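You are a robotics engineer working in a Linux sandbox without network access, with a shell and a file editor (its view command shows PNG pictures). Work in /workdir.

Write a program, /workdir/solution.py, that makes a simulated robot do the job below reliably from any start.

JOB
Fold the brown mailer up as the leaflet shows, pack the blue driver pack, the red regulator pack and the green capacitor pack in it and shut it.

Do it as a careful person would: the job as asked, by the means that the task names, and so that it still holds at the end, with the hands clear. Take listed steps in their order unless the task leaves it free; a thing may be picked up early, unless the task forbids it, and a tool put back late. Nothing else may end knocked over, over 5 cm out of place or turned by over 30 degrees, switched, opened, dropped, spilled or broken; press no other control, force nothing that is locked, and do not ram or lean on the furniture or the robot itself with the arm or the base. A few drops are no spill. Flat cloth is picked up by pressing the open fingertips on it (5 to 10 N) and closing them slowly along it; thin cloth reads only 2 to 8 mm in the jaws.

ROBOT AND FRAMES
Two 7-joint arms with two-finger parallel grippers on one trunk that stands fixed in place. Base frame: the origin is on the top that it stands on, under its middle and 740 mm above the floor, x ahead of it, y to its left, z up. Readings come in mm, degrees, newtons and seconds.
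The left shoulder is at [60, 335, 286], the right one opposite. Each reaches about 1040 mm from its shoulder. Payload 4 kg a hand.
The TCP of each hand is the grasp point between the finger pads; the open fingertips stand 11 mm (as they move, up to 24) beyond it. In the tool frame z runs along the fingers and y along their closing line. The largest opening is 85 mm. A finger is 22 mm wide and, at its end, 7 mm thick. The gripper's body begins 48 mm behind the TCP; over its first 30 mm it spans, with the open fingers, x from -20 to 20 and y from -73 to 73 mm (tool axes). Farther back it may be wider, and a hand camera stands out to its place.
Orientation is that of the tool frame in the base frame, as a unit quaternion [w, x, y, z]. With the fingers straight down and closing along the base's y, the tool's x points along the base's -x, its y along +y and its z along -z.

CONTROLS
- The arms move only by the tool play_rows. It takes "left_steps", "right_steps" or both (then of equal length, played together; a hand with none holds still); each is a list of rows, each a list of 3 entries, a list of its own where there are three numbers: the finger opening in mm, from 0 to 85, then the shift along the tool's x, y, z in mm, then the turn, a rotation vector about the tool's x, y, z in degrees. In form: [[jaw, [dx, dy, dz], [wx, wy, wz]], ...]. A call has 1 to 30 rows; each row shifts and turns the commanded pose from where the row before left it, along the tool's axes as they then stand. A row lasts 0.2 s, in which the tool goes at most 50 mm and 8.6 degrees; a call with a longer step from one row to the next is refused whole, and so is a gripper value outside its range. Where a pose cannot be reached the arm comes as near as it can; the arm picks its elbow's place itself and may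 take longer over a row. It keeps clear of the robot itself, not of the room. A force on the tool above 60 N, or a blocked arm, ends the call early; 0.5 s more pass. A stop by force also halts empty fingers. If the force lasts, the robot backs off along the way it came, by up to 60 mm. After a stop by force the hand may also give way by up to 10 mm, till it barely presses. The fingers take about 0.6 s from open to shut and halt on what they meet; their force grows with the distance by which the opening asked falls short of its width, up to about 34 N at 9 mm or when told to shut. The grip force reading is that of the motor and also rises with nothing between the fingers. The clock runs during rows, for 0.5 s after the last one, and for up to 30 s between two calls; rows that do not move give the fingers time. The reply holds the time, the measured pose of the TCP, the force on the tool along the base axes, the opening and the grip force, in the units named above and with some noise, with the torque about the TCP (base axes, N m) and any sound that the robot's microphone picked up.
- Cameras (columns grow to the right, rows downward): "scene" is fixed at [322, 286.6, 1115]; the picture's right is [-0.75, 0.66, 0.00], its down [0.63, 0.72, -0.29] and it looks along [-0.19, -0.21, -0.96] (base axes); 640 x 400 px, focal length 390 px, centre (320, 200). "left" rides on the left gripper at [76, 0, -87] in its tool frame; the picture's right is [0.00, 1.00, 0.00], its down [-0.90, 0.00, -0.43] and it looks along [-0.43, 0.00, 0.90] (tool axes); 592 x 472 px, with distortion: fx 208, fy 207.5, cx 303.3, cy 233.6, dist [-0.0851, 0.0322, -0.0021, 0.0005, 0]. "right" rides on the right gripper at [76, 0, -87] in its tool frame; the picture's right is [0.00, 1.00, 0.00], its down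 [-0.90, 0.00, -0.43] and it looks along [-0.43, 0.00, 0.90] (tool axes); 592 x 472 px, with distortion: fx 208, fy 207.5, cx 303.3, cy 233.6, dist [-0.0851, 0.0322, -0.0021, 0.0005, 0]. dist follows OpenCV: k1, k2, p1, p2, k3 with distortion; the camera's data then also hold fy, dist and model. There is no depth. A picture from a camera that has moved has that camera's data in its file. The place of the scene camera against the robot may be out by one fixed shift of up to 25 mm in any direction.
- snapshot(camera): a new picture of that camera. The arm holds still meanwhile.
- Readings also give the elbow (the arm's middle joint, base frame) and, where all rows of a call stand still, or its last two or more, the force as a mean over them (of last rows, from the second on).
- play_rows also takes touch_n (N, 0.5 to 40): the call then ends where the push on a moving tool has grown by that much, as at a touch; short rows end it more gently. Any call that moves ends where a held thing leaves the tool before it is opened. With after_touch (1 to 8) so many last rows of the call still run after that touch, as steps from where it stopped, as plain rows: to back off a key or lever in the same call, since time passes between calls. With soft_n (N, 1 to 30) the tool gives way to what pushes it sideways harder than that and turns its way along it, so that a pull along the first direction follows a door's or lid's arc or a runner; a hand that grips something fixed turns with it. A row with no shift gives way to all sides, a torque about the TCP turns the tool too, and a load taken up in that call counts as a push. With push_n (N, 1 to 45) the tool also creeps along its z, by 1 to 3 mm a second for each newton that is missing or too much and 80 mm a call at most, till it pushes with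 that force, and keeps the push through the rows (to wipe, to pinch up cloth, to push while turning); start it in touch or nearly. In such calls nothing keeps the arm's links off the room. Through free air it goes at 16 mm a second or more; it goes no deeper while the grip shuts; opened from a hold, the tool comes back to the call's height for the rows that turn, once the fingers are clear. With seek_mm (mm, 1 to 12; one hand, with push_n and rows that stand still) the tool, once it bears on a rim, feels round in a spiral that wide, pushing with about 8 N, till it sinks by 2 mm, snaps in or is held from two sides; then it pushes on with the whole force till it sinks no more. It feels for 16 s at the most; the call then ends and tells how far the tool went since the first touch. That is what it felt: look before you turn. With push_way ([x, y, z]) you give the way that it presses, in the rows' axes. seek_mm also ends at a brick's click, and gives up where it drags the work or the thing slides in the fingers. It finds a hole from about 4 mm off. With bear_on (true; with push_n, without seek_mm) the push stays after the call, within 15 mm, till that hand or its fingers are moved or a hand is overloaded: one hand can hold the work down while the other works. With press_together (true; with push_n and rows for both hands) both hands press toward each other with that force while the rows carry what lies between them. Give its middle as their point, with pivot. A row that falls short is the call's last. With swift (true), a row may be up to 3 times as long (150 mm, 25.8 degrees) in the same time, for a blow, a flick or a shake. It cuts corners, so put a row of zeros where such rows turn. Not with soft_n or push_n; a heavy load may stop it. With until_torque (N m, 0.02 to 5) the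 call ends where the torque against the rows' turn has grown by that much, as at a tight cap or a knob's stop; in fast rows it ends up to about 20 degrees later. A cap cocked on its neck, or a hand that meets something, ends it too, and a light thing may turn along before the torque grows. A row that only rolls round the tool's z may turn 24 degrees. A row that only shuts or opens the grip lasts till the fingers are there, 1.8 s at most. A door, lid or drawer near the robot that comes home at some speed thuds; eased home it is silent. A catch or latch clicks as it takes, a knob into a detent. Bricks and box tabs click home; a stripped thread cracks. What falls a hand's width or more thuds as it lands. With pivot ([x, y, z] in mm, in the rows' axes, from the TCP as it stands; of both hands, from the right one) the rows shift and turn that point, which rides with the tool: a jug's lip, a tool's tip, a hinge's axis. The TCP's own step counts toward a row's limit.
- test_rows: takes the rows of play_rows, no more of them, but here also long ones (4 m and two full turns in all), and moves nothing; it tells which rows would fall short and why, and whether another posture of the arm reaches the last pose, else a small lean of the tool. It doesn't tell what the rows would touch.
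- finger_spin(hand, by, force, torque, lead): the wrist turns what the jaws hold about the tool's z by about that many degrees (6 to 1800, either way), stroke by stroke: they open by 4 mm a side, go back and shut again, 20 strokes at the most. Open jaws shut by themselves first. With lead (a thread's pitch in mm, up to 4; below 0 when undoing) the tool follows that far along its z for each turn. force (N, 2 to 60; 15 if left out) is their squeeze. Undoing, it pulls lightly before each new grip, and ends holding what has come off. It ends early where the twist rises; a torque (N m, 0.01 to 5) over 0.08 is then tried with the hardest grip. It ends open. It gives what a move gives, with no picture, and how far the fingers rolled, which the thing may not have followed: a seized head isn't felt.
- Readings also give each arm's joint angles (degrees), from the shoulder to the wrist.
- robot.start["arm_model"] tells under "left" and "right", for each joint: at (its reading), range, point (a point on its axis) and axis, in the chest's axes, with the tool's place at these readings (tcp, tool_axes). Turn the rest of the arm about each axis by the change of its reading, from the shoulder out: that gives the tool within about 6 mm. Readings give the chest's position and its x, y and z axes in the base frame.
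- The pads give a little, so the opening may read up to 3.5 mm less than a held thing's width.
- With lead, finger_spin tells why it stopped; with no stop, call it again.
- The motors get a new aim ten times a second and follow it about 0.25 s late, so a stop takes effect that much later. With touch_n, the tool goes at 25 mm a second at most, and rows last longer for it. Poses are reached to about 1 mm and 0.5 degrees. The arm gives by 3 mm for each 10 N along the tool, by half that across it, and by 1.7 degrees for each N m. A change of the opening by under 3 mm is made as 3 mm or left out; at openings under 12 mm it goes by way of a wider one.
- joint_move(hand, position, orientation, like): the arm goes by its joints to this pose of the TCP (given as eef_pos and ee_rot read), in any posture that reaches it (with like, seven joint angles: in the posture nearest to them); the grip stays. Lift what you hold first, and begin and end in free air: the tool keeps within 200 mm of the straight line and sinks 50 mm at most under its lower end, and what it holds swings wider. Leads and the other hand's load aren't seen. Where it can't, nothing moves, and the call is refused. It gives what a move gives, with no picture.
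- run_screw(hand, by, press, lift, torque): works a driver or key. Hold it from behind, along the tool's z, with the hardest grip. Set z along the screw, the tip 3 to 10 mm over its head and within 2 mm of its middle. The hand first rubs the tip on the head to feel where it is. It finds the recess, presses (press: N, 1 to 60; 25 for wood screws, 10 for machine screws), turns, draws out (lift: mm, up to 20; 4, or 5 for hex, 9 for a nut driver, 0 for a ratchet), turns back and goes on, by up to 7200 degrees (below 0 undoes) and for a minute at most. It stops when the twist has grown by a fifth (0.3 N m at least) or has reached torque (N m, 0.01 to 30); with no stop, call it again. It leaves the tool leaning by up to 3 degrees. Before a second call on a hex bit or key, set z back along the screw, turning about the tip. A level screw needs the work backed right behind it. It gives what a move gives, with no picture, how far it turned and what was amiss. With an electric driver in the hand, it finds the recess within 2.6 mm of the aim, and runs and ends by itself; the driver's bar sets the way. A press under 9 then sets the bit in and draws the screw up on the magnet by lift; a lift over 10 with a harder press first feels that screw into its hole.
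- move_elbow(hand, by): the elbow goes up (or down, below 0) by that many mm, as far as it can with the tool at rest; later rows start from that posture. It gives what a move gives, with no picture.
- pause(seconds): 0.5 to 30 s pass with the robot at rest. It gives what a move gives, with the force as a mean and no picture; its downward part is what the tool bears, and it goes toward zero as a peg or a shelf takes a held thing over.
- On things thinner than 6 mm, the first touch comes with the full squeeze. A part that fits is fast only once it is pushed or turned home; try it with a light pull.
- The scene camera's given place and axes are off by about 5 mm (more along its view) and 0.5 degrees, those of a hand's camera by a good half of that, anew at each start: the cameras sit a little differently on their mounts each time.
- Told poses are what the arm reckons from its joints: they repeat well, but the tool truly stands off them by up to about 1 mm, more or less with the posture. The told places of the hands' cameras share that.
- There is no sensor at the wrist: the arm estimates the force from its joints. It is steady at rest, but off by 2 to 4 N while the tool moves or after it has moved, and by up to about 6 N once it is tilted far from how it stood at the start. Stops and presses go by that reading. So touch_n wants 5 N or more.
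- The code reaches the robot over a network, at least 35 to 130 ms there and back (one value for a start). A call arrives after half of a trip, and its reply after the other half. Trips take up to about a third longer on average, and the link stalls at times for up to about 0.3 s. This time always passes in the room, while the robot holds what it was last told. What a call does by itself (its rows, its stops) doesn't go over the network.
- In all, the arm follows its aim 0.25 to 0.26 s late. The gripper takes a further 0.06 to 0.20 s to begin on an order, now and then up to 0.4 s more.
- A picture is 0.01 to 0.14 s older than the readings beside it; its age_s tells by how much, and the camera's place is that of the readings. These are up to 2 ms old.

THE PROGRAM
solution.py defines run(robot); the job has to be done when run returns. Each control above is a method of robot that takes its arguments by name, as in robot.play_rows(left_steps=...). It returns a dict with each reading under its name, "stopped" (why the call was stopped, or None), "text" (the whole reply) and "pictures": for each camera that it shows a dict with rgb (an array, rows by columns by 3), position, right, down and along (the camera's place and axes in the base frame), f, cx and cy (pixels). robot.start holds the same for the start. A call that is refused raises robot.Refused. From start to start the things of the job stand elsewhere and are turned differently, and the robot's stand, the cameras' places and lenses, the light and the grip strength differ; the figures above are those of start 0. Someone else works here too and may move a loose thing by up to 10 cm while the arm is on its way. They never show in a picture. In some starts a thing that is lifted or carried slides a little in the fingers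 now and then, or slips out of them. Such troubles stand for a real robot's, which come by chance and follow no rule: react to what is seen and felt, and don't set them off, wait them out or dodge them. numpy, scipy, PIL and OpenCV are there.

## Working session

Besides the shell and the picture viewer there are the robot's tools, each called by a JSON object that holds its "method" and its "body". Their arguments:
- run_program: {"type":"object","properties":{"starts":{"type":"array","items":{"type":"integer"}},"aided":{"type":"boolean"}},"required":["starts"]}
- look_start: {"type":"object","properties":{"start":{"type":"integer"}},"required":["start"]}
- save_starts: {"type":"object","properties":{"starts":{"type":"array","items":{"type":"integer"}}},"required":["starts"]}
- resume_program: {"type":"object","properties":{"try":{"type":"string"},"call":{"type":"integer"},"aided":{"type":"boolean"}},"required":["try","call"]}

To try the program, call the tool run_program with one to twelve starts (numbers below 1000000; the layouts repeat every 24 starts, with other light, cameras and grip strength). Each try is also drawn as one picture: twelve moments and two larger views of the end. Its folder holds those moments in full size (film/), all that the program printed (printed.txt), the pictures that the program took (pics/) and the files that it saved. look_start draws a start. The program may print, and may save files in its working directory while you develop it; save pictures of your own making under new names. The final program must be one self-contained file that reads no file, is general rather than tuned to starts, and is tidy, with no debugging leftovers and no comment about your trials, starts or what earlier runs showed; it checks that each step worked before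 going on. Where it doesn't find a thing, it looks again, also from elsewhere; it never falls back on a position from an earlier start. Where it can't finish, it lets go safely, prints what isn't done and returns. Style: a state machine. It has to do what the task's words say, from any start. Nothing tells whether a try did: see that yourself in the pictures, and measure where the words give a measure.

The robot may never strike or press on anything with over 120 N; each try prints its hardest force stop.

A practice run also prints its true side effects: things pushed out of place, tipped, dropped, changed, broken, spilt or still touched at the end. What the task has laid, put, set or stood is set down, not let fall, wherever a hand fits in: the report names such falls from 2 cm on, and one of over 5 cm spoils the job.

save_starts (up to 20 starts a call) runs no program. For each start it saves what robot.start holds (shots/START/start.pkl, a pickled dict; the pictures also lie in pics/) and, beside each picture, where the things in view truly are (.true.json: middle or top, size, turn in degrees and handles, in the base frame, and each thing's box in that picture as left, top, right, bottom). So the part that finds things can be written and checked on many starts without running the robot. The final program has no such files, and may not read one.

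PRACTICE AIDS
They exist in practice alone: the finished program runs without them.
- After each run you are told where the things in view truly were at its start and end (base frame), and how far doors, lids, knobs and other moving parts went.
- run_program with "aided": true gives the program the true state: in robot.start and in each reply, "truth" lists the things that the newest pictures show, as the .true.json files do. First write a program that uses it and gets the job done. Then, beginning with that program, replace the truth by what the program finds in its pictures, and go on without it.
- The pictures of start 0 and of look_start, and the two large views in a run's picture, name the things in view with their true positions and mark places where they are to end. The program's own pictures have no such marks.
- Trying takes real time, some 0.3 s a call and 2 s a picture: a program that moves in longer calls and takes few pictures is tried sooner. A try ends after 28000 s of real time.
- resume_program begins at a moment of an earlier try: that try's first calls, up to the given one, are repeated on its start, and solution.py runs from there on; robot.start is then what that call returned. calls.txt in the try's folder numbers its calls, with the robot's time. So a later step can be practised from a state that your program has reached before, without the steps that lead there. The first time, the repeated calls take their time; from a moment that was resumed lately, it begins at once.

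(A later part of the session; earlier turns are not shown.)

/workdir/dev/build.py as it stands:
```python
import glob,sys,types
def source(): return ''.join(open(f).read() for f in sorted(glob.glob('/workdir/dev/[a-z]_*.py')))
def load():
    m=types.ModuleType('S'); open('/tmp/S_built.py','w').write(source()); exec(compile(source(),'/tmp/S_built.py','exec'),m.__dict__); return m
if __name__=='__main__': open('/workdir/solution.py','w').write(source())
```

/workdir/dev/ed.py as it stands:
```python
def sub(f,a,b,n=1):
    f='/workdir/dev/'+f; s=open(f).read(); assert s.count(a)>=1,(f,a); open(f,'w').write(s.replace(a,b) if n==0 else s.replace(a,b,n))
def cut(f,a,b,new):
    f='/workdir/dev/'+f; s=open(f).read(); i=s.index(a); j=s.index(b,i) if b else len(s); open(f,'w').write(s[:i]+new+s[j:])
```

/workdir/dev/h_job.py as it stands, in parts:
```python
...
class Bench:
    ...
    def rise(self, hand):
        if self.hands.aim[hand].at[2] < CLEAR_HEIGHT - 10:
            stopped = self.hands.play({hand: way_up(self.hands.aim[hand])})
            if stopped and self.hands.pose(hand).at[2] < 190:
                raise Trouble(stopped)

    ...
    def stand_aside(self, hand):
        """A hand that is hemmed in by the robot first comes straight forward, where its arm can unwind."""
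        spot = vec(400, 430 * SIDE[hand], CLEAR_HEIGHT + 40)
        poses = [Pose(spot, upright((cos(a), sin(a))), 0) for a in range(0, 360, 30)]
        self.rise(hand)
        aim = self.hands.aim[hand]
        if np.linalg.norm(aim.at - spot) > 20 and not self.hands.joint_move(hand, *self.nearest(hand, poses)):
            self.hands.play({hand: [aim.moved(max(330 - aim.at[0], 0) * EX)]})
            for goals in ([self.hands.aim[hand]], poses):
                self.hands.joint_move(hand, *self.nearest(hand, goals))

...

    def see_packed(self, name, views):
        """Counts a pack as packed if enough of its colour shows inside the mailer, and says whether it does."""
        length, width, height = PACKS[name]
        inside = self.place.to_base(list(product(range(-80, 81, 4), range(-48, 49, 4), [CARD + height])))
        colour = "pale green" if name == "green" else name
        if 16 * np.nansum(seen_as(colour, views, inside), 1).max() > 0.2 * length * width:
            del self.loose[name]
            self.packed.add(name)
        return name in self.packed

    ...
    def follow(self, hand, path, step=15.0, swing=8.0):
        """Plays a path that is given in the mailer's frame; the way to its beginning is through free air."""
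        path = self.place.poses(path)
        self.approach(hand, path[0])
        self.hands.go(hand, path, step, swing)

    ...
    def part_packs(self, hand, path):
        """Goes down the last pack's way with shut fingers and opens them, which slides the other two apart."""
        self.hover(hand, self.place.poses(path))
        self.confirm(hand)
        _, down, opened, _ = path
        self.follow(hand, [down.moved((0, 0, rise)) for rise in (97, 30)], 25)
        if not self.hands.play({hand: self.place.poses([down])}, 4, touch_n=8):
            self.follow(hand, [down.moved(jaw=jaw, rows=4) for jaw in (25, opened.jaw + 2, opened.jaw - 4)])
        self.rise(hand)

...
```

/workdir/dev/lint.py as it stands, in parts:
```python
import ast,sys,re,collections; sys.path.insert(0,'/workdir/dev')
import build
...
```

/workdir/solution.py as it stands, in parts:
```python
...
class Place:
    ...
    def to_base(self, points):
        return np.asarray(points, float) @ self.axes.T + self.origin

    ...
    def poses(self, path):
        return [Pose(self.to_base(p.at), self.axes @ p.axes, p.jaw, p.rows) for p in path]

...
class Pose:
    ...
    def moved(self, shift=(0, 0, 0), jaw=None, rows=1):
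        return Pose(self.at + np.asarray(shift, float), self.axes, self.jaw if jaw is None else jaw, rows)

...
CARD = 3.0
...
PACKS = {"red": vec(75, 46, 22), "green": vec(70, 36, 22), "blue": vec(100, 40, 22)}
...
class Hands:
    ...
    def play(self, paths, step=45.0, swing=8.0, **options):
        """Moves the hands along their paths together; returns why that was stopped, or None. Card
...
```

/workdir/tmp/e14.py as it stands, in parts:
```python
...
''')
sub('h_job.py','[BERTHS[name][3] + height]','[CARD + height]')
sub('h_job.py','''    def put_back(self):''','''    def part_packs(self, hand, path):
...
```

```bash
cd /workdir && cat > tmp/e14b.py <<'EOF'
import sys; sys.path.insert(0,'/workdir/dev')
from ed import *
cut('h_job.py','    def see_packed','        if 16 * np.nansum','''    def see_packed(self, name, views):
        """Counts a pack as packed if enough of its colour shows inside the mailer, and says whether it does.
        The blue pack's print blurs to green, so its berth is left out for that colour."""
        length, width, height = PACKS[name]
        colour, first = ("pale green", -20) if name == "green" else (name, -80)
        inside = self.place.to_base(list(product(range(first, 81, 4), range(-48, 49, 4), [CARD + height])))
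''')
cut('h_job.py','        _, down, opened, _ = path','        self.rise(hand)\n\n    def put_back','''        over, down, opened, _ = path
        self.follow(hand, [over, down.moved((0, 0, 30))], 25)
        if not self.hands.play({hand: self.place.poses([down])}, 4, touch_n=8):
            self.follow(hand, [down.moved(jaw=opened.jaw + more, rows=5) for more in (2, -4)])
''')
EOF
python3 tmp/e14b.py && python3 dev/build.py && python3 dev/lint.py; diff old/solution_079.py solution.py; dev/py dev/mock.py 3 | cut -c1-100; md5sum solution.py
```

```text
long lines [] lines 2262
['# Its frame: origin under the middle of the bottom, x along the length, y toward the lid.', "# How much a pixel looks like each thing, by its red and blue tints against the table's.", '# -- looking', '# -- holding the mailer', '# -- packs']
346c346
< PACKS = {"red": vec(75, 46, 22), "green": vec(70, 36, 22), "blue": vec(100, 40, 22)}
---
> PACKS = {"blue": vec(100, 40, 22), "red": vec(75, 46, 22), "green": vec(70, 36, 22)}
1053c1053
< BERTHS = {"red": (-33, 7, 90, CARD), "green": (28, 7, 90, CARD), "blue": (0, -8, 0, CARD + 22)}
---
> BERTHS = {"blue": (-36, 6), "red": (33, 6), "green": (-3, 6)}
1057,1058c1057,1059
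<     """Red and green lie across the box and blue along it on top of them; the hand keeps off the lid."""
<     x, y, yaw, height = BERTHS[take.grasp.name]
---
>     """The packs lie side by side across the box, and the hand keeps off the lid. Each passes the rim midway
>     between the walls and ends toward the back, clear of where the flap comes down."""
>     x, y = BERTHS[take.grasp.name]
1060,1062c1061,1063
<     for berth in (Place(x, y, yaw), Place(x, y, yaw + 180)):
<         path = take.grasp.put(berth, height)
<         camera, _, fingers = path[0].axes.T
---
>     for yaw in (90, 270):
>         over, *rest = take.grasp.put(Place(x, y, yaw), CARD)
>         camera, _, fingers = over.axes.T
1064c1065
<             ways.append(Way([path], feet=[(x, y)], take=take))
---
>             ways.append(Way([[over.moved(-12 * EY), *rest]], feet=[(x, y)], take=take))
1711c1712,1713
<         """Counts a pack as packed if enough of its colour shows inside the mailer, and says whether it does."""
---
>         """Counts a pack as packed if enough of its colour shows inside the mailer, and says whether it does.
>         The blue pack's print blurs to green, so its berth is left out for that colour."""
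1713,1714c1715,1716
<         inside = self.place.to_base(list(product(range(-80, 81, 4), range(-48, 49, 4), [BERTHS[name][3] + height])))
<         colour = "pale green" if name == "green" else name
---
>         colour, first = ("pale green", -20) if name == "green" else (name, -80)
>         inside = self.place.to_base(list(product(range(first, 81, 4), range(-48, 49, 4), [CARD + height])))
1980a1983,1992
>     def part_packs(self, hand, path):
>         """Goes down the last pack's way with shut fingers and opens them, which slides the other two apart."""
>         self.hover(hand, self.place.poses(path))
>         self.confirm(hand)
>         over, down, opened, _ = path
>         self.follow(hand, [over, down.moved((0, 0, 30))], 25)
>         if not self.hands.play({hand: self.place.poses([down])}, 4, touch_n=8):
>             self.follow(hand, [down.moved(jaw=opened.jaw + more, rows=5) for more in (2, -4)])
>         self.rise(hand)
> 
2168a2181
>         """The last pack goes between the other two, or on top of them if they did not part."""
2176a2190,2192
>         last = len(self.packed) == len(PACKS) - 1
>         if last:
>             self.part_packs(hand, way.work)
2181c2197
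<         self.set_down(hand, self.place.poses(way.work))
---
>         self.set_down(hand, self.place.poses(way.work), 26 if last else 14)
 3 t=826 calls=254 cpu=14 mem=284  fr:l3 ba:r5*1(301,-74,-178) ea:r1*1(301,-112,152) ea:l0*1(342,-11
5c854ef781f11cbcc0b8fb7f856941f8  solution.py
```

{"method": "run_program", "body": {"starts": [288,294,295,272,297,303,306,307]}}

```text
start 288: the program ran to its end; ended at 1210 s after 480 calls; force stops 0; side effects: none; picture: runs/081_start288/film.png
truly, at the start (base frame, mm): brown mailer middle [181.0, 98.0, 2.0], turned 71.0 degrees; blue driver pack middle [194.0, -206.0, 11.0], turned -6.0 degrees; brown mailer inside top [177.0, 100.0, 3.0], turned 71.0 degrees; red regulator pack middle [234.0, 477.0, 11.0], turned 129.0 degrees; green capacitor pack middle [15.0, -207.0, 11.0], turned -74.0 degrees; brown mailer right inner wall middle [249.0, 292.0, 2.0], turned to 0.0 degrees (shut 90.0, open 0.0); brown mailer left front ear middle [227.0, -46.0, 2.0], turned to -0.0 degrees (shut 90.0, open 0.0); brown mailer front wall middle [268.0, 68.0, 2.0], turned to 0.0 degrees (shut 90.0, open 0.0); brown mailer right wall top middle [237.0, 258.0, 2.0], turned to 0.0 degrees (shut 90.0, open 0.0); brown mailer right front ear middle [307.0, 182.0, 2.0], turned to -0.0 degrees (shut 90.0, open 0.0); brown mailer right outer wall middle [225.0, 223.0, 2.0], turned to -0.0 degrees (shut 90.0, open 0.0); brown mailer left outer wall middle [137.0, -26.0, 2.0], turned to -0.0 degrees (shut 90.0, open 0.0); brown mailer left wall top middle [125.0, -61.0, 2.0], turned to 0.0 degrees (shut 90.0, open 0.0); brown mailer left inner wall middle [113.0, -95.0, 2.0], turned to 0.0 degrees (shut 90.0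, open 0.0); brown mailer right back ear middle [135.0, 243.0, 2.0], turned to 0.0 degrees (shut 90.0, open 0.0); brown mailer left back ear middle [55.0, 14.0, 2.0], turned to 0.0 degrees (shut 90.0, open 0.0)
truly, at the end (base frame, mm): brown mailer right wall top middle [244.0, -116.0, 69.0], turned to 82.0 degrees (shut 90.0, open 0.0); brown mailer right lid wing middle [238.0, -111.0, 41.0], turned to 89.4 degrees (shut 90.0, open 0.0); brown mailer back wall middle [197.0, -15.0, 35.0], turned to 91.1 degrees (shut 90.0, open 0.0); brown mailer left wall top middle [85.0, -11.0, 69.0], turned to 89.1 degrees (shut 90.0, open 0.0); brown mailer lid middle [165.0, -63.0, 66.0], turned to 91.2 degrees (shut 90.0, open 0.0); brown mailer right inner wall middle [241.0, -114.0, 37.0], turned to 97.3 degrees (shut 90.0, open 0.0); brown mailer right outer wall middle [247.0, -118.0, 35.0], turned to 89.6 degrees (shut 90.0, open 0.0); brown mailer front wall middle [132.0, -113.0, 35.0], turned to 89.3 degrees (shut 90.0, open 0.0); brown mailer tuck flap middle [134.0, -111.0, 34.0], turned to 88.5 degrees (shut 90.0, open 0.0); brown mailer left inner wall middle [88.0, -13.0, 36.0], turned to 90.3 degrees (shut 90.0, open 0.0); brown mailer left outer wall middle [82.0, -9.0, 35.0], turned to 89.6 degrees (shut 90.0, open 0.0)
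truly, parts that move: brown mailer right inner wall turns from 90 (shut) to 0 (open) degrees: 0 at the start, 0 to 102.7 on the way, 97.3 at the end; brown mailer left front ear turns from 90 (shut) to 0 (open) degrees: -0 at the start, -57.8 to 153.6 on the way, 89.5 at the end; brown mailer front wall turns from 90 (shut) to 0 (open) degrees: 0 at the start, 0 to 154.9 on the way, 89.3 at the end; brown mailer right wall top turns from 90 (shut) to 0 (open) degrees: 0 at the start, 0 to 99.6 on the way, 82 at the end; brown mailer right front ear turns from 90 (shut) to 0 (open) degrees: -0 at the start, -57.8 to 155.3 on the way, 89.5 at the end; brown mailer right outer wall turns from 90 (shut) to 0 (open) degrees: -0 at the start, -0 to 90.4 on the way, 89.6 at the end; brown mailer left outer wall turns from 90 (shut) to 0 (open) degrees: -0 at the start, -0.1 to 90.2 on the way, 89.6 at the end; brown mailer left wall top turns from 90 (shut) to 0 (open) degrees: 0 at the start, 0 to 99.1 on the way, 89.1 at the end
The mailer is folded, packed and shut.

start 294: the program ran to its end; ended at 1029 s after 413 calls; force stops 0; side effects: none; picture: runs/081_start294/film.png
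truly, at the start (base frame, mm): brown mailer middle [214.0, -44.0, 2.0], turned 60.0 degrees; blue driver pack middle [262.0, -316.0, 11.0], turned -36.0 degrees; brown mailer inside top [210.0, -42.0, 3.0], turned 60.0 degrees; red regulator pack middle [159.0, 314.0, 11.0], turned 70.0 degrees; green capacitor pack middle [211.0, -464.0, 11.0], turned 47.0 degrees; brown mailer right front ear middle [354.0, 14.0, 2.0], turned to -0.0 degrees (shut 90.0, open 0.0); brown mailer front wall middle [293.0, -91.0, 2.0], turned to 0.0 degrees (shut 90.0, open 0.0); brown mailer right outer wall middle [281.0, 70.0, 2.0], turned to -0.0 degrees (shut 90.0, open 0.0); brown mailer right wall top middle [299.0, 101.0, 2.0], turned to 0.0 degrees (shut 90.0, open 0.0); brown mailer right inner wall middle [318.0, 133.0, 2.0], turned to 0.0 degrees (shut 90.0, open 0.0); brown mailer right back ear middle [197.0, 107.0, 2.0], turned to 0.0 degrees (shut 90.0, open 0.0); brown mailer left front ear middle [231.0, -195.0, 2.0], turned to -0.0 degrees (shut 90.0, open 0.0); brown mailer back wall middle [134.0, 3.0, 2.0], turned to -0.0 degrees (shut 90.0, open 0.0); brown mailer left outer wall middle [147.0, -158.0, 2.0], turned to -0.0 degrees (shut 90.0, open 0.0); brown mailer left wall top middle [128.0, -190.0, 2.0], turned to 0.0 degrees (shut 90.0, open 0.0); brown mailer right lid wing middle [112.0, 146.0, 2.0], turned to 0.0 degrees (shut 90.0, open 0.0)
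truly, at the end (base frame, mm): brown mailer right wall top middle [331.0, 63.0, 69.0], turned to 87.1 degrees (shut 90.0, open 0.0); brown mailer left wall top middle [350.0, -127.0, 69.0], turned to 86.9 degrees (shut 90.0, open 0.0); brown mailer lid middle [340.0, -32.0, 66.0], turned to 91.2 degrees (shut 90.0, open 0.0); brown mailer right lid wing middle [331.0, 55.0, 41.0], turned to 89.1 degrees (shut 90.0, open 0.0); brown mailer left lid wing middle [348.0, -119.0, 41.0], turned to 89.2 degrees (shut 90.0, open 0.0); brown mailer right outer wall middle [331.0, 66.0, 35.0], turned to 89.6 degrees (shut 90.0, open 0.0); brown mailer right inner wall middle [332.0, 59.0, 36.0], turned to 92.3 degrees (shut 90.0, open 0.0); brown mailer left inner wall middle [349.0, -123.0, 36.0], turned to 92.5 degrees (shut 90.0, open 0.0); brown mailer left outer wall middle [350.0, -130.0, 35.0], turned to 89.6 degrees (shut 90.0, open 0.0); brown mailer back wall middle [282.0, -37.0, 35.0], turned to 91.1 degrees (shut 90.0, open 0.0); brown mailer tuck flap middle [397.0, -26.0, 34.0], turned to 88.5 degrees (shut 90.0, open 0.0); brown mailer front wall middle [400.0, -26.0, 35.0], turned to 89.3 degrees (shut 90.0, open 0.0)
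truly, parts that move: brown mailer right front ear turns from 90 (shut) to 0 (open) degrees: -0 at the start, -59.1 to 156.1 on the way, 89.5 at the end; brown mailer front wall turns from 90 (shut) to 0 (open) degrees: 0 at the start, 0 to 155.2 on the way, 89.3 at the end; brown mailer right outer wall turns from 90 (shut) to 0 (open) degrees: -0 at the start, -0 to 90.4 on the way, 89.6 at the end; brown mailer right wall top turns from 90 (shut) to 0 (open) degrees: 0 at the start, 0 to 99.7 on the way, 87.1 at the end; brown mailer right inner wall turns from 90 (shut) to 0 (open) degrees: 0 at the start, 0 to 98.7 on the way, 92.3 at the end; brown mailer right back ear turns from 90 (shut) to 0 (open) degrees: 0 at the start, 0 to 147.6 on the way, 89.5 at the end; brown mailer left front ear turns from 90 (shut) to 0 (open) degrees: -0 at the start, -59.1 to 154.6 on the way, 89.5 at the end; brown mailer back wall turns from 90 (shut) to 0 (open) degrees: -0 at the start, -0 to 131.4 on the way, 91.1 at the end
The mailer is folded, packed and shut.

start 295: the program ran to its end; ended at 929 s after 383 calls; force stops 0; side effects: none; picture: runs/081_start295/film.png
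truly, at the start (base frame, mm): brown mailer middle [212.0, -130.0, 2.0], turned 59.0 degrees; blue driver pack middle [230.0, -384.0, 11.0], turned -45.0 degrees; brown mailer inside top [208.0, -128.0, 3.0], turned 59.0 degrees; red regulator pack middle [166.0, 235.0, 11.0], turned -24.0 degrees; green capacitor pack middle [183.0, -492.0, 11.0], turned -156.0 degrees; brown mailer right front ear middle [352.0, -73.0, 2.0], turned to -0.0 degrees (shut 90.0, open 0.0); brown mailer right wall top middle [298.0, 15.0, 2.0], turned to 0.0 degrees (shut 90.0, open 0.0); brown mailer right inner wall middle [317.0, 46.0, 2.0], turned to 0.0 degrees (shut 90.0, open 0.0); brown mailer right outer wall middle [279.0, -17.0, 2.0], turned to -0.0 degrees (shut 90.0, open 0.0); brown mailer front wall middle [291.0, -177.0, 2.0], turned to 0.0 degrees (shut 90.0, open 0.0); brown mailer right back ear middle [196.0, 21.0, 2.0], turned to 0.0 degrees (shut 90.0, open 0.0); brown mailer back wall middle [132.0, -83.0, 2.0], turned to -0.0 degrees (shut 90.0, open 0.0); brown mailer right lid wing middle [111.0, 60.0, 2.0], turned to 0.0 degrees (shut 90.0, open 0.0); brown mailer left front ear middle [228.0, -281.0, 2.0], turned to -0.0 degrees (shut 90.0, open 0.0); brown mailer left outer wall middle [144.0, -243.0, 2.0], turned to -0.0 degrees (shut 90.0, open 0.0); brown mailer lid middle [54.0, -36.0, 2.0], turned to -0.0 degrees (shut 90.0, open 0.0)
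truly, at the end (base frame, mm): brown mailer right wall top middle [338.0, 71.0, 69.0], turned to 86.5 degrees (shut 90.0, open 0.0); brown mailer left wall top middle [356.0, -119.0, 69.0], turned to 84.6 degrees (shut 90.0, open 0.0); brown mailer lid middle [347.0, -24.0, 66.0], turned to 91.2 degrees (shut 90.0, open 0.0); brown mailer right lid wing middle [338.0, 62.0, 41.0], turned to 91.4 degrees (shut 90.0, open 0.0); brown mailer left lid wing middle [354.0, -111.0, 41.0], turned to 89.1 degrees (shut 90.0, open 0.0); brown mailer right inner wall middle [339.0, 67.0, 36.0], turned to 92.9 degrees (shut 90.0, open 0.0); brown mailer right outer wall middle [338.0, 74.0, 35.0], turned to 89.6 degrees (shut 90.0, open 0.0); brown mailer left inner wall middle [355.0, -115.0, 36.0], turned to 94.8 degrees (shut 90.0, open 0.0); brown mailer left outer wall middle [356.0, -122.0, 35.0], turned to 89.6 degrees (shut 90.0, open 0.0); brown mailer back wall middle [289.0, -29.0, 35.0], turned to 91.1 degrees (shut 90.0, open 0.0); brown mailer front wall middle [406.0, -19.0, 35.0], turned to 89.3 degrees (shut 90.0, open 0.0); brown mailer tuck flap middle [403.0, -19.0, 34.0], turned to 88.5 degrees (shut 90.0, open 0.0)
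truly, parts that move: brown mailer right front ear turns from 90 (shut) to 0 (open) degrees: -0 at the start, -55.7 to 157 on the way, 89.6 at the end; brown mailer right wall top turns from 90 (shut) to 0 (open) degrees: 0 at the start, 0 to 99.7 on the way, 86.5 at the end; brown mailer right inner wall turns from 90 (shut) to 0 (open) degrees: 0 at the start, 0 to 98.7 on the way, 92.9 at the end; brown mailer right outer wall turns from 90 (shut) to 0 (open) degrees: -0 at the start, -0.1 to 90.4 on the way, 89.6 at the end; brown mailer front wall turns from 90 (shut) to 0 (open) degrees: 0 at the start, 0 to 154.2 on the way, 89.3 at the end; brown mailer right back ear turns from 90 (shut) to 0 (open) degrees: 0 at the start, 0 to 145.4 on the way, 89.5 at the end; brown mailer back wall turns from 90 (shut) to 0 (open) degrees: -0 at the start, -0 to 131.8 on the way, 91.1 at the end; brown mailer right lid wing turns from 90 (shut) to 0 (open) degrees: 0 at the start, 0 to 155 on the way, 91.4 at the end
The mailer is folded, packed and shut.

start 272: the program ran to its end; ended at 986 s after 416 calls; force stops 0; side effects: none; picture: runs/081_start272/film.png
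truly, at the start (base frame, mm): brown mailer middle [237.0, 100.0, 2.0], turned 80.0 degrees; blue driver pack middle [40.0, -153.0, 11.0], turned -53.0 degrees; brown mailer inside top [233.0, 100.0, 3.0], turned 80.0 degrees; red regulator pack middle [184.0, 428.0, 11.0], turned 153.0 degrees; green capacitor pack middle [287.0, -204.0, 11.0], turned -93.0 degrees; brown mailer left front ear middle [306.0, -35.0, 2.0], turned to -0.0 degrees (shut 90.0, open 0.0); brown mailer front wall middle [328.0, 84.0, 2.0], turned to 0.0 degrees (shut 90.0, open 0.0); brown mailer left outer wall middle [215.0, -30.0, 2.0], turned to -0.0 degrees (shut 90.0, open 0.0); brown mailer left wall top middle [208.0, -67.0, 2.0], turned to 0.0 degrees (shut 90.0, open 0.0); brown mailer left inner wall middle [202.0, -102.0, 2.0], turned to 0.0 degrees (shut 90.0, open 0.0); brown mailer right inner wall middle [273.0, 302.0, 2.0], turned to 0.0 degrees (shut 90.0, open 0.0); brown mailer right front ear middle [348.0, 203.0, 2.0], turned to -0.0 degrees (shut 90.0, open 0.0); brown mailer left back ear middle [127.0, -4.0, 2.0], turned to 0.0 degrees (shut 90.0, open 0.0); brown mailer right wall top middle [266.0, 266.0, 2.0], turned to 0.0 degrees (shut 90.0, open 0.0); brown mailer back wall middle [146.0, 116.0, 2.0], turned to -0.0 degrees (shut 90.0, open 0.0); brown mailer right outer wall middle [260.0, 230.0, 2.0], turned to -0.0 degrees (shut 90.0, open 0.0)
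truly, at the end (base frame, mm): brown mailer left wall top middle [307.0, -155.0, 69.0], turned to 85.7 degrees (shut 90.0, open 0.0); brown mailer right wall top middle [283.0, 34.0, 68.0], turned to 93.1 degrees (shut 90.0, open 0.0); brown mailer left lid wing middle [305.0, -146.0, 41.0], turned to 90.9 degrees (shut 90.0, open 0.0); brown mailer lid middle [295.0, -60.0, 66.0], turned to 91.1 degrees (shut 90.0, open 0.0); brown mailer left outer wall middle [307.0, -158.0, 35.0], turned to 89.6 degrees (shut 90.0, open 0.0); brown mailer left inner wall middle [306.0, -151.0, 36.0], turned to 93.7 degrees (shut 90.0, open 0.0); brown mailer right lid wing middle [283.0, 26.0, 41.0], turned to 90.0 degrees (shut 90.0, open 0.0); brown mailer right outer wall middle [283.0, 37.0, 35.0], turned to 89.6 degrees (shut 90.0, open 0.0); brown mailer right inner wall middle [283.0, 30.0, 35.0], turned to 86.2 degrees (shut 90.0, open 0.0); brown mailer back wall middle [237.0, -68.0, 35.0], turned to 91.1 degrees (shut 90.0, open 0.0); brown mailer front wall middle [354.0, -53.0, 35.0], turned to 89.3 degrees (shut 90.0, open 0.0); brown mailer tuck flap middle [351.0, -53.0, 34.0], turned to 88.5 degrees (shut 90.0, open 0.0)
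truly, parts that move: brown mailer left front ear turns from 90 (shut) to 0 (open) degrees: -0 at the start, -42.4 to 157.4 on the way, 89.5 at the end; brown mailer front wall turns from 90 (shut) to 0 (open) degrees: 0 at the start, 0 to 150.6 on the way, 89.3 at the end; brown mailer left outer wall turns from 90 (shut) to 0 (open) degrees: -0 at the start, -0 to 90.3 on the way, 89.6 at the end; brown mailer left wall top turns from 90 (shut) to 0 (open) degrees: 0 at the start, 0 to 99.5 on the way, 85.7 at the end; brown mailer left inner wall turns from 90 (shut) to 0 (open) degrees: 0 at the start, 0 to 98.7 on the way, 93.7 at the end; brown mailer right inner wall turns from 90 (shut) to 0 (open) degrees: 0 at the start, 0 to 99 on the way, 86.2 at the end; brown mailer right front ear turns from 90 (shut) to 0 (open) degrees: -0 at the start, -42.4 to 155.8 on the way, 89.5 at the end; brown mailer left back ear turns from 90 (shut) to 0 (open) degrees: 0 at the start, 0 to 152 on the way, 89.5 at the end
The mailer is folded, packed and shut.

start 297: the program ran to its end; ended at 1021 s after 412 calls; force stops 0; side effects: none; picture: runs/081_start297/film.png
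truly, at the start (base frame, mm): brown mailer middle [163.0, -75.0, 2.0], turned 55.0 degrees; blue driver pack middle [269.0, -309.0, 11.0], turned -85.0 degrees; brown mailer inside top [160.0, -72.0, 3.0], turned 55.0 degrees; red regulator pack middle [214.0, 319.0, 11.0], turned -162.0 degrees; green capacitor pack middle [188.0, -354.0, 11.0], turned -173.0 degrees; brown mailer right front ear middle [308.0, -29.0, 2.0], turned to -0.0 degrees (shut 90.0, open 0.0); brown mailer front wall middle [238.0, -128.0, 2.0], turned to 0.0 degrees (shut 90.0, open 0.0); brown mailer right outer wall middle [240.0, 33.0, 2.0], turned to -0.0 degrees (shut 90.0, open 0.0); brown mailer right wall top middle [261.0, 63.0, 2.0], turned to 0.0 degrees (shut 90.0, open 0.0); brown mailer right inner wall middle [282.0, 93.0, 2.0], turned to 0.0 degrees (shut 90.0, open 0.0); brown mailer right back ear middle [159.0, 77.0, 2.0], turned to 0.0 degrees (shut 90.0, open 0.0); brown mailer left front ear middle [167.0, -226.0, 2.0], turned to -0.0 degrees (shut 90.0, open 0.0); brown mailer back wall middle [88.0, -21.0, 2.0], turned to -0.0 degrees (shut 90.0, open 0.0)
truly, at the end (base frame, mm): brown mailer left wall top middle [339.0, -60.0, 69.0], turned to 84.9 degrees (shut 90.0, open 0.0); brown mailer right wall top middle [366.0, 128.0, 69.0], turned to 87.2 degrees (shut 90.0, open 0.0); brown mailer lid middle [352.0, 34.0, 66.0], turned to 91.5 degrees (shut 90.0, open 0.0); brown mailer left lid wing middle [339.0, -52.0, 41.0], turned to 89.6 degrees (shut 90.0, open 0.0); brown mailer right lid wing middle [364.0, 121.0, 41.0], turned to 90.0 degrees (shut 90.0, open 0.0); brown mailer left inner wall middle [339.0, -56.0, 36.0], turned to 94.4 degrees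 (shut 90.0, open 0.0); brown mailer left outer wall middle [338.0, -63.0, 35.0], turned to 89.6 degrees (shut 90.0, open 0.0); brown mailer right inner wall middle [366.0, 125.0, 36.0], turned to 92.1 degrees (shut 90.0, open 0.0); brown mailer right outer wall middle [367.0, 132.0, 35.0], turned to 89.6 degrees (shut 90.0, open 0.0); brown mailer back wall middle [295.0, 43.0, 35.0], turned to 90.8 degrees (shut 90.0, open 0.0); brown mailer tuck flap middle [408.0, 26.0, 34.0], turned to 88.1 degrees (shut 90.0, open 0.0); brown mailer front wall middle [411.0, 26.0, 35.0], turned to 89.4 degrees (shut 90.0, open 0.0)
truly, parts that move: brown mailer right front ear turns from 90 (shut) to 0 (open) degrees: -0 at the start, -59.1 to 154.2 on the way, 89.5 at the end; brown mailer front wall turns from 90 (shut) to 0 (open) degrees: 0 at the start, 0 to 155.2 on the way, 89.4 at the end; brown mailer right outer wall turns from 90 (shut) to 0 (open) degrees: -0 at the start, -0.1 to 90.3 on the way, 89.6 at the end; brown mailer right wall top turns from 90 (shut) to 0 (open) degrees: 0 at the start, 0 to 99.7 on the way, 87.2 at the end; brown mailer right inner wall turns from 90 (shut) to 0 (open) degrees: 0 at the start, 0 to 98.3 on the way, 92.1 at the end; brown mailer right back ear turns from 90 (shut) to 0 (open) degrees: 0 at the start, 0 to 147.9 on the way, 89.5 at the end; brown mailer left front ear turns from 90 (shut) to 0 (open) degrees: -0 at the start, -59.1 to 153.8 on the way, 89.5 at the end; brown mailer back wall turns from 90 (shut) to 0 (open) degrees: -0 at the start, -0 to 131.7 on the way, 90.8 at the end
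Trouble with packing: a finger came down on the green pack
The mailer is folded, packed and shut.

start 303: the program ran to its end; ended at 947 s after 393 calls; force stops 0; side effects: none; picture: runs/081_start303/film.png
truly, at the start (base frame, mm): brown mailer middle [326.0, -115.0, 2.0], turned 73.0 degrees; blue driver pack middle [369.0, -366.0, 11.0], turned -146.0 degrees; brown mailer inside top [322.0, -114.0, 3.0], turned 73.0 degrees; red regulator pack middle [290.0, 200.0, 11.0], turned 14.0 degrees; green capacitor pack middle [230.0, -424.0, 11.0], turned 29.0 degrees; brown mailer right front ear middle [448.0, -25.0, 2.0], turned to -0.0 degrees (shut 90.0, open 0.0); brown mailer front wall middle [414.0, -141.0, 2.0], turned to 0.0 degrees (shut 90.0, open 0.0); brown mailer right outer wall middle [364.0, 12.0, 2.0], turned to -0.0 degrees (shut 90.0, open 0.0); brown mailer right wall top middle [375.0, 47.0, 2.0], turned to 0.0 degrees (shut 90.0, open 0.0); brown mailer right inner wall middle [385.0, 82.0, 2.0], turned to 0.0 degrees (shut 90.0, open 0.0); brown mailer right back ear middle [274.0, 28.0, 2.0], turned to 0.0 degrees (shut 90.0, open 0.0); brown mailer left front ear middle [378.0, -257.0, 2.0], turned to -0.0 degrees (shut 90.0, open 0.0); brown mailer back wall middle [237.0, -88.0, 2.0], turned to -0.0 degrees (shut 90.0, open 0.0); brown mailer left outer wall middle [288.0, -241.0, 2.0], turned to -0.0 degrees (shut 90.0, open 0.0)
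truly, at the end (base frame, mm): brown mailer right wall top middle [352.0, 7.0, 69.0], turned to 87.5 degrees (shut 90.0, open 0.0); brown mailer left wall top middle [396.0, -179.0, 69.0], turned to 83.6 degrees (shut 90.0, open 0.0); brown mailer lid middle [374.0, -86.0, 66.0], turned to 91.1 degrees (shut 90.0, open 0.0); brown mailer right lid wing middle [353.0, -1.0, 41.0], turned to 89.2 degrees (shut 90.0, open 0.0); brown mailer right outer wall middle [351.0, 10.0, 35.0], turned to 89.6 degrees (shut 90.0, open 0.0); brown mailer right inner wall middle [353.0, 3.0, 36.0], turned to 91.8 degrees (shut 90.0, open 0.0); brown mailer left lid wing middle [393.0, -171.0, 41.0], turned to 90.5 degrees (shut 90.0, open 0.0); brown mailer left inner wall middle [395.0, -175.0, 36.0], turned to 95.7 degrees (shut 90.0, open 0.0); brown mailer left outer wall middle [397.0, -182.0, 35.0], turned to 89.6 degrees (shut 90.0, open 0.0); brown mailer back wall middle [317.0, -100.0, 35.0], turned to 91.1 degrees (shut 90.0, open 0.0); brown mailer front wall middle [432.0, -72.0, 35.0], turned to 89.2 degrees (shut 90.0, open 0.0); brown mailer tuck flap middle [429.0, -73.0, 34.0], turned to 88.5 degrees (shut 90.0, open 0.0)
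truly, parts that move: brown mailer right front ear turns from 90 (shut) to 0 (open) degrees: -0 at the start, -55.8 to 157 on the way, 89.5 at the end; brown mailer front wall turns from 90 (shut) to 0 (open) degrees: 0 at the start, 0 to 154.3 on the way, 89.2 at the end; brown mailer right outer wall turns from 90 (shut) to 0 (open) degrees: -0 at the start, -0 to 90.4 on the way, 89.6 at the end; brown mailer right wall top turns from 90 (shut) to 0 (open) degrees: 0 at the start, 0 to 99.6 on the way, 87.5 at the end; brown mailer right inner wall turns from 90 (shut) to 0 (open) degrees: 0 at the start, 0 to 98.7 on the way, 91.8 at the end; brown mailer right back ear turns from 90 (shut) to 0 (open) degrees: 0 at the start, 0 to 145.9 on the way, 89.5 at the end; brown mailer left front ear turns from 90 (shut) to 0 (open) degrees: -0 at the start, -55.8 to 155.4 on the way, 89.5 at the end; brown mailer back wall turns from 90 (shut) to 0 (open) degrees: -0 at the start, -0 to 131.6 on the way, 91.1 at the end
The mailer is folded, packed and shut.

start 306: the program ran to its end; ended at 923 s after 401 calls; force stops 0; side effects: none; picture: runs/081_start306/film.png
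truly, at the start (base frame, mm): brown mailer middle [230.0, 90.0, 2.0], turned 103.0 degrees; blue driver pack middle [236.0, -225.0, 11.0], turned -169.0 degrees; brown mailer inside top [226.0, 89.0, 3.0], turned 103.0 degrees; red regulator pack middle [191.0, 391.0, 11.0], turned -125.0 degrees; green capacitor pack middle [379.0, -121.0, 11.0], turned 168.0 degrees; brown mailer left front ear middle [347.0, -7.0, 2.0], turned to -0.0 degrees (shut 90.0, open 0.0); brown mailer left inner wall middle [278.0, -109.0, 2.0], turned to 0.0 degrees (shut 90.0, open 0.0); brown mailer left wall top middle [270.0, -74.0, 2.0], turned to 0.0 degrees (shut 90.0, open 0.0); brown mailer left outer wall middle [261.0, -38.0, 2.0], turned to -0.0 degrees (shut 90.0, open 0.0); brown mailer front wall middle [320.0, 111.0, 2.0], turned to 0.0 degrees (shut 90.0, open 0.0); brown mailer right front ear middle [291.0, 229.0, 2.0], turned to -0.0 degrees (shut 90.0, open 0.0); brown mailer left back ear middle [170.0, -49.0, 2.0], turned to 0.0 degrees (shut 90.0, open 0.0); card divider middle [286.0, 650.0, 48.0], turned 90.0 degrees; brown mailer right inner wall middle [183.0, 290.0, 2.0], turned to 0.0 degrees (shut 90.0, open 0.0); brown mailer right wall top middle [191.0, 254.0, 2.0], turned to 0.0 degrees (shut 90.0, open 0.0); brown mailer back wall middle [140.0, 68.0, 2.0], turned to -0.0 degrees (shut 90.0, open 0.0)
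truly, at the end (base frame, mm): brown mailer right wall top middle [376.0, 203.0, 69.0], turned to 90.1 degrees (shut 90.0, open 0.0); brown mailer left wall top middle [398.0, 14.0, 69.0], turned to 83.6 degrees (shut 90.0, open 0.0); brown mailer lid middle [387.0, 108.0, 66.0], turned to 91.2 degrees (shut 90.0, open 0.0); brown mailer right lid wing middle [376.0, 195.0, 41.0], turned to 89.9 degrees (shut 90.0, open 0.0); brown mailer left lid wing middle [396.0, 21.0, 41.0], turned to 89.3 degrees (shut 90.0, open 0.0); brown mailer right outer wall middle [376.0, 206.0, 35.0], turned to 89.6 degrees (shut 90.0, open 0.0); brown mailer right inner wall middle [377.0, 199.0, 36.0], turned to 89.3 degrees (shut 90.0, open 0.0); brown mailer left inner wall middle [397.0, 17.0, 36.0], turned to 95.8 degrees (shut 90.0, open 0.0); brown mailer left outer wall middle [398.0, 10.0, 35.0], turned to 89.6 degrees (shut 90.0, open 0.0); brown mailer back wall middle [329.0, 102.0, 35.0], turned to 91.1 degrees (shut 90.0, open 0.0); brown mailer front wall middle [446.0, 115.0, 35.0], turned to 89.3 degrees (shut 90.0, open 0.0); brown mailer tuck flap middle [443.0, 115.0, 34.0], turned to 88.5 degrees (shut 90.0, open 0.0)
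truly, parts that move: brown mailer left front ear turns from 90 (shut) to 0 (open) degrees: -0 at the start, -56 to 155.1 on the way, 89.5 at the end; brown mailer left inner wall turns from 90 (shut) to 0 (open) degrees: 0 at the start, 0 to 98.9 on the way, 95.8 at the end; brown mailer left wall top turns from 90 (shut) to 0 (open) degrees: 0 at the start, 0 to 99.5 on the way, 83.6 at the end; brown mailer left outer wall turns from 90 (shut) to 0 (open) degrees: -0 at the start, -0 to 90.4 on the way, 89.6 at the end; brown mailer front wall turns from 90 (shut) to 0 (open) degrees: 0 at the start, 0 to 154.3 on the way, 89.3 at the end; brown mailer right front ear turns from 90 (shut) to 0 (open) degrees: -0 at the start, -56 to 156.3 on the way, 89.5 at the end; brown mailer left back ear turns from 90 (shut) to 0 (open) degrees: 0 at the start, 0 to 151.8 on the way, 89.5 at the end; brown mailer right inner wall turns from 90 (shut) to 0 (open) degrees: 0 at the start, 0 to 98.7 on the way, 89.3 at the end
The mailer is folded, packed and shut.

start 307: the program ran to its end; ended at 934 s after 401 calls; force stops 0; side effects: none; picture: runs/081_start307/film.png
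truly, at the start (base frame, mm): brown mailer middle [199.0, 78.0, 2.0], turned 63.0 degrees; blue driver pack middle [333.0, -302.0, 11.0], turned -167.0 degrees; brown mailer inside top [195.0, 80.0, 3.0], turned 63.0 degrees; red regulator pack middle [243.0, 395.0, 11.0], turned 67.0 degrees; green capacitor pack middle [238.0, -211.0, 11.0], turned 79.0 degrees; brown mailer right inner wall middle [290.0, 262.0, 2.0], turned to 0.0 degrees (shut 90.0, open 0.0); brown mailer right front ear middle [334.0, 146.0, 2.0], turned to -0.0 degrees (shut 90.0, open 0.0); brown mailer right wall top middle [274.0, 229.0, 2.0], turned to 0.0 degrees (shut 90.0, open 0.0); brown mailer right outer wall middle [258.0, 196.0, 2.0], turned to -0.0 degrees (shut 90.0, open 0.0); brown mailer front wall middle [281.0, 37.0, 2.0], turned to 0.0 degrees (shut 90.0, open 0.0); brown mailer right back ear middle [171.0, 227.0, 2.0], turned to 0.0 degrees (shut 90.0, open 0.0); brown mailer left front ear middle [226.0, -71.0, 2.0], turned to -0.0 degrees (shut 90.0, open 0.0)
truly, at the end (base frame, mm): brown mailer left wall top middle [358.0, -58.0, 69.0], turned to 84.3 degrees (shut 90.0, open 0.0); brown mailer right wall top middle [374.0, 132.0, 69.0], turned to 90.0 degrees (shut 90.0, open 0.0); brown mailer lid middle [365.0, 37.0, 66.0], turned to 91.1 degrees (shut 90.0, open 0.0); brown mailer left lid wing middle [357.0, -50.0, 41.0], turned to 90.4 degrees (shut 90.0, open 0.0); brown mailer right lid wing middle [372.0, 123.0, 41.0], turned to 90.5 degrees (shut 90.0, open 0.0); brown mailer left inner wall middle [358.0, -54.0, 36.0], turned to 95.1 degrees (shut 90.0, open 0.0); brown mailer left outer wall middle [357.0, -62.0, 35.0], turned to 89.6 degrees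 (shut 90.0, open 0.0); brown mailer right outer wall middle [374.0, 135.0, 35.0], turned to 89.6 degrees (shut 90.0, open 0.0); brown mailer right inner wall middle [373.0, 128.0, 36.0], turned to 89.4 degrees (shut 90.0, open 0.0); brown mailer back wall middle [307.0, 42.0, 35.0], turned to 91.1 degrees (shut 90.0, open 0.0); brown mailer tuck flap middle [422.0, 32.0, 34.0], turned to 88.5 degrees (shut 90.0, open 0.0); brown mailer front wall middle [425.0, 32.0, 35.0], turned to 89.3 degrees (shut 90.0, open 0.0)
truly, parts that move: brown mailer right inner wall turns from 90 (shut) to 0 (open) degrees: 0 at the start, 0 to 97.9 on the way, 89.4 at the end; brown mailer right front ear turns from 90 (shut) to 0 (open) degrees: -0 at the start, -53.5 to 135.4 on the way, 89.5 at the end; brown mailer right wall top turns from 90 (shut) to 0 (open) degrees: 0 at the start, 0 to 99.2 on the way, 90 at the end; brown mailer right outer wall turns from 90 (shut) to 0 (open) degrees: -0 at the start, -0 to 90.1 on the way, 89.6 at the end; brown mailer front wall turns from 90 (shut) to 0 (open) degrees: 0 at the start, 0 to 153.6 on the way, 89.3 at the end; brown mailer right back ear turns from 90 (shut) to 0 (open) degrees: 0 at the start, 0 to 134.2 on the way, 89.5 at the end; brown mailer left front ear turns from 90 (shut) to 0 (open) degrees: -0 at the start, -53.5 to 153.1 on the way, 89.5 at the end; brown mailer back wall turns from 90 (shut) to 0 (open) degrees: -0 at the start, -0 to 132.2 on the way, 91.1 at the end
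Trouble with packing: a finger came down on the blue pack
The mailer is folded, packed and shut.
```

```bash
cd /workdir && cat > tmp/inbox2.py <<'EOF'
# per try: high views in which blue and red lie together (in the box); shows several over time
import sys,glob,json,cv2,numpy as np
rows=[]
for d in sorted(glob.glob(f'/workdir/runs/{sys.argv[1]}_*')):
    fs=sorted(glob.glob(d+'/pics/*.png'),key=lambda f:int(f.split('/')[-1].split('_')[0])); C=[]
    for i,f in enumerate(fs):
        if i<len(fs)*0.45: continue
        j=json.load(open(f[:-4]+'.json'))
        if j['position'][2]<330: continue
        im=cv2.imread(f); h=cv2.cvtColor(im,cv2.COLOR_BGR2HSV).astype(int); H,S,V=h[...,0],h[...,1],h[...,2]
        red=((H<6)|(H>172))&(S>140)&(V>40); blue=(H>98)&(H<122)&(S>140)&(V>40)
        n,l,st,c=cv2.connectedComponentsWithStats(cv2.dilate(np.uint8(red),np.ones((5,5))));R=[(c[k],red[l==k].sum()) for k in range(1,n)]
        n,l,st,c=cv2.connectedComponentsWithStats(cv2.dilate(np.uint8(blue),np.ones((5,5))));B=[(c[k],blue[l==k].sum()) for k in range(1,n)]
        P=[((r+b)/2,min(a,e)*2+a+e) for r,a in R for b,e in B if a>50 and e>50 and 20<np.hypot(*(r-b))<85]
        if P: p=max(P,key=lambda x:x[1]); C.append((f,p[0],p[1]))
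    if C:
        top=sorted(x[2] for x in C)[len(C)//2]; G=[x for x in C if x[2]>=0.75*top]
        pick=[G[int(k)] for k in np.linspace(0,len(G)-1,6)]
    else: pick=[]
    row=[]
    for f,c,_ in pick:
        im=cv2.copyMakeBorder(cv2.imread(f),120,120,120,120,cv2.BORDER_CONSTANT); x,y=int(c[0])+120,int(c[1])+120
        t=cv2.resize(im[y-66:y+66,x-66:x+66],(240,240),interpolation=cv2.INTER_CUBIC); t=np.uint8(255*(t/255)**0.75)
        cv2.putText(t,d.split('start')[-1]+' '+f.split('/')[-1][:-4],(3,14),0,.45,(0,255,255),1); row.append(t)
    rows.append(np.hstack(row+[np.zeros((240,240,3),np.uint8)]*(6-len(row))))
for k in range(0,len(rows),4): cv2.imwrite(f'/workdir/tmp/inbox{k//4}.png',np.vstack(rows[k:k+4]))
EOF
python3 tmp/inbox2.py 081
```

```text
(no output)
```

View /workdir/tmp/inbox0.png

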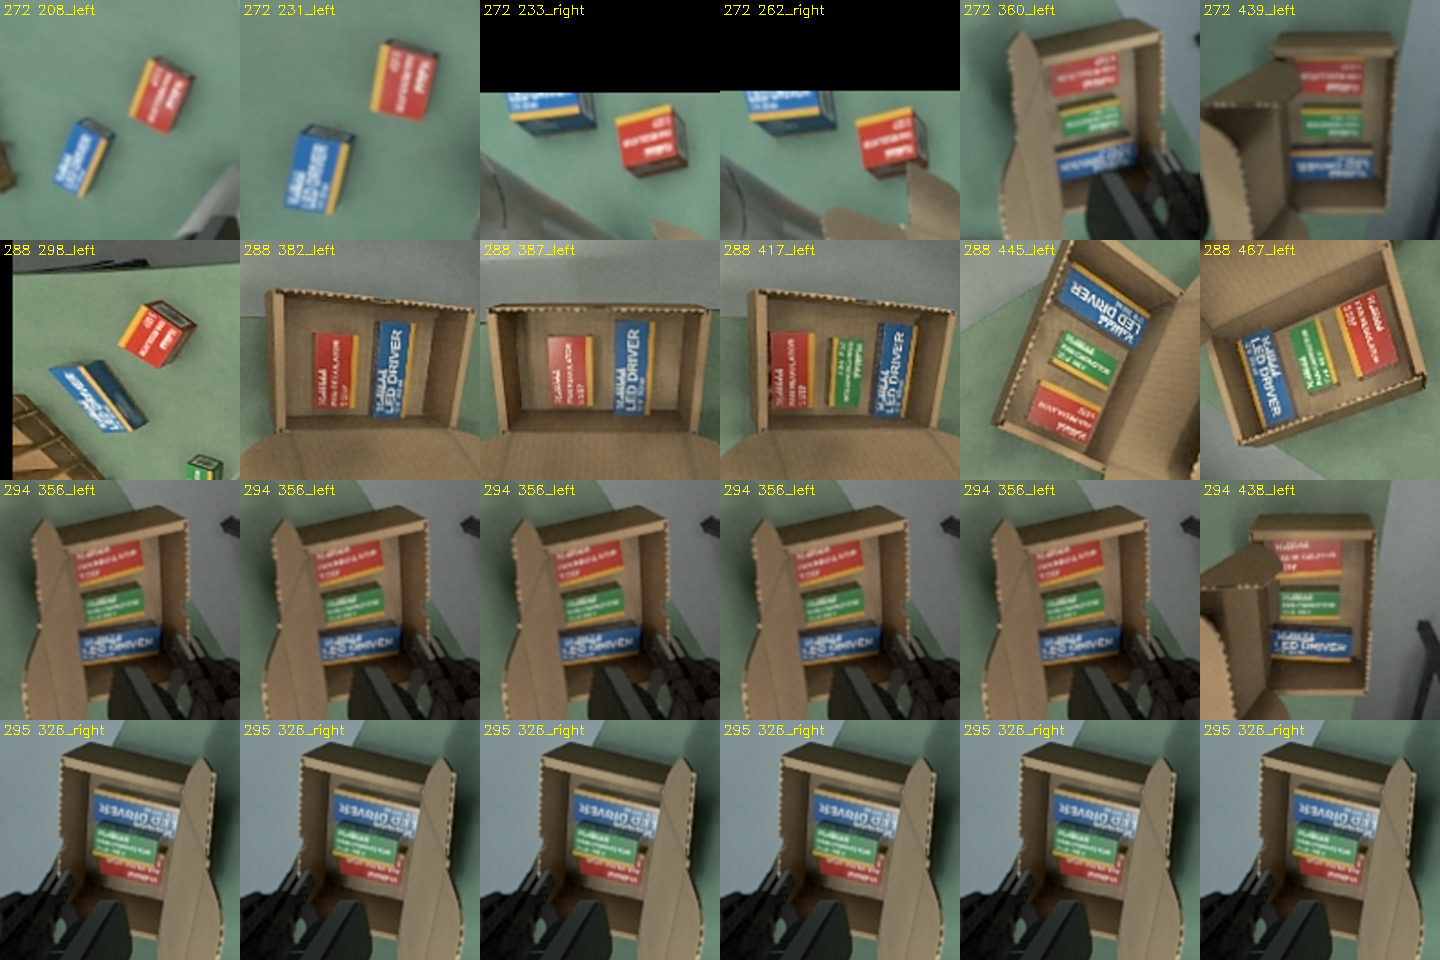

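View /workdir/tmp/inbox1.png

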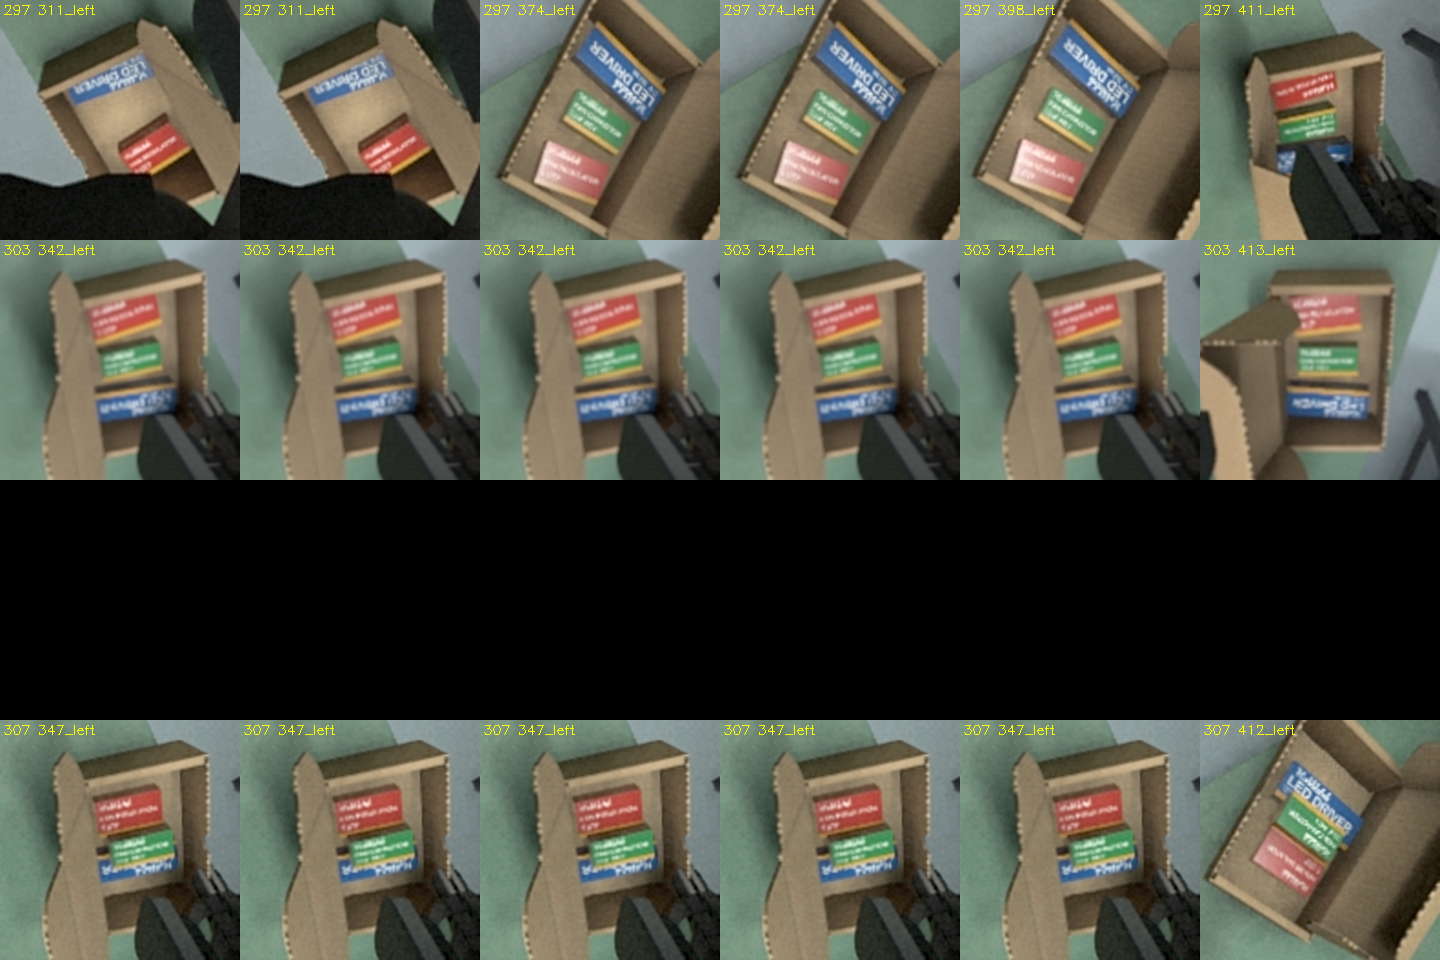

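```bash
cd /workdir && head -3 runs/081_start295/calls.txt | cut -c1-300; for s in 295 307 306 303; do echo "== $s"; grep -n "touch" runs/081_start$s/calls.txt | cut -c1-260; done
```

```text
1 1.4 s play_rows
2 4.3 s joint_move
3 4.4 s snapshot
== 295
== 307
== 306
== 303
```

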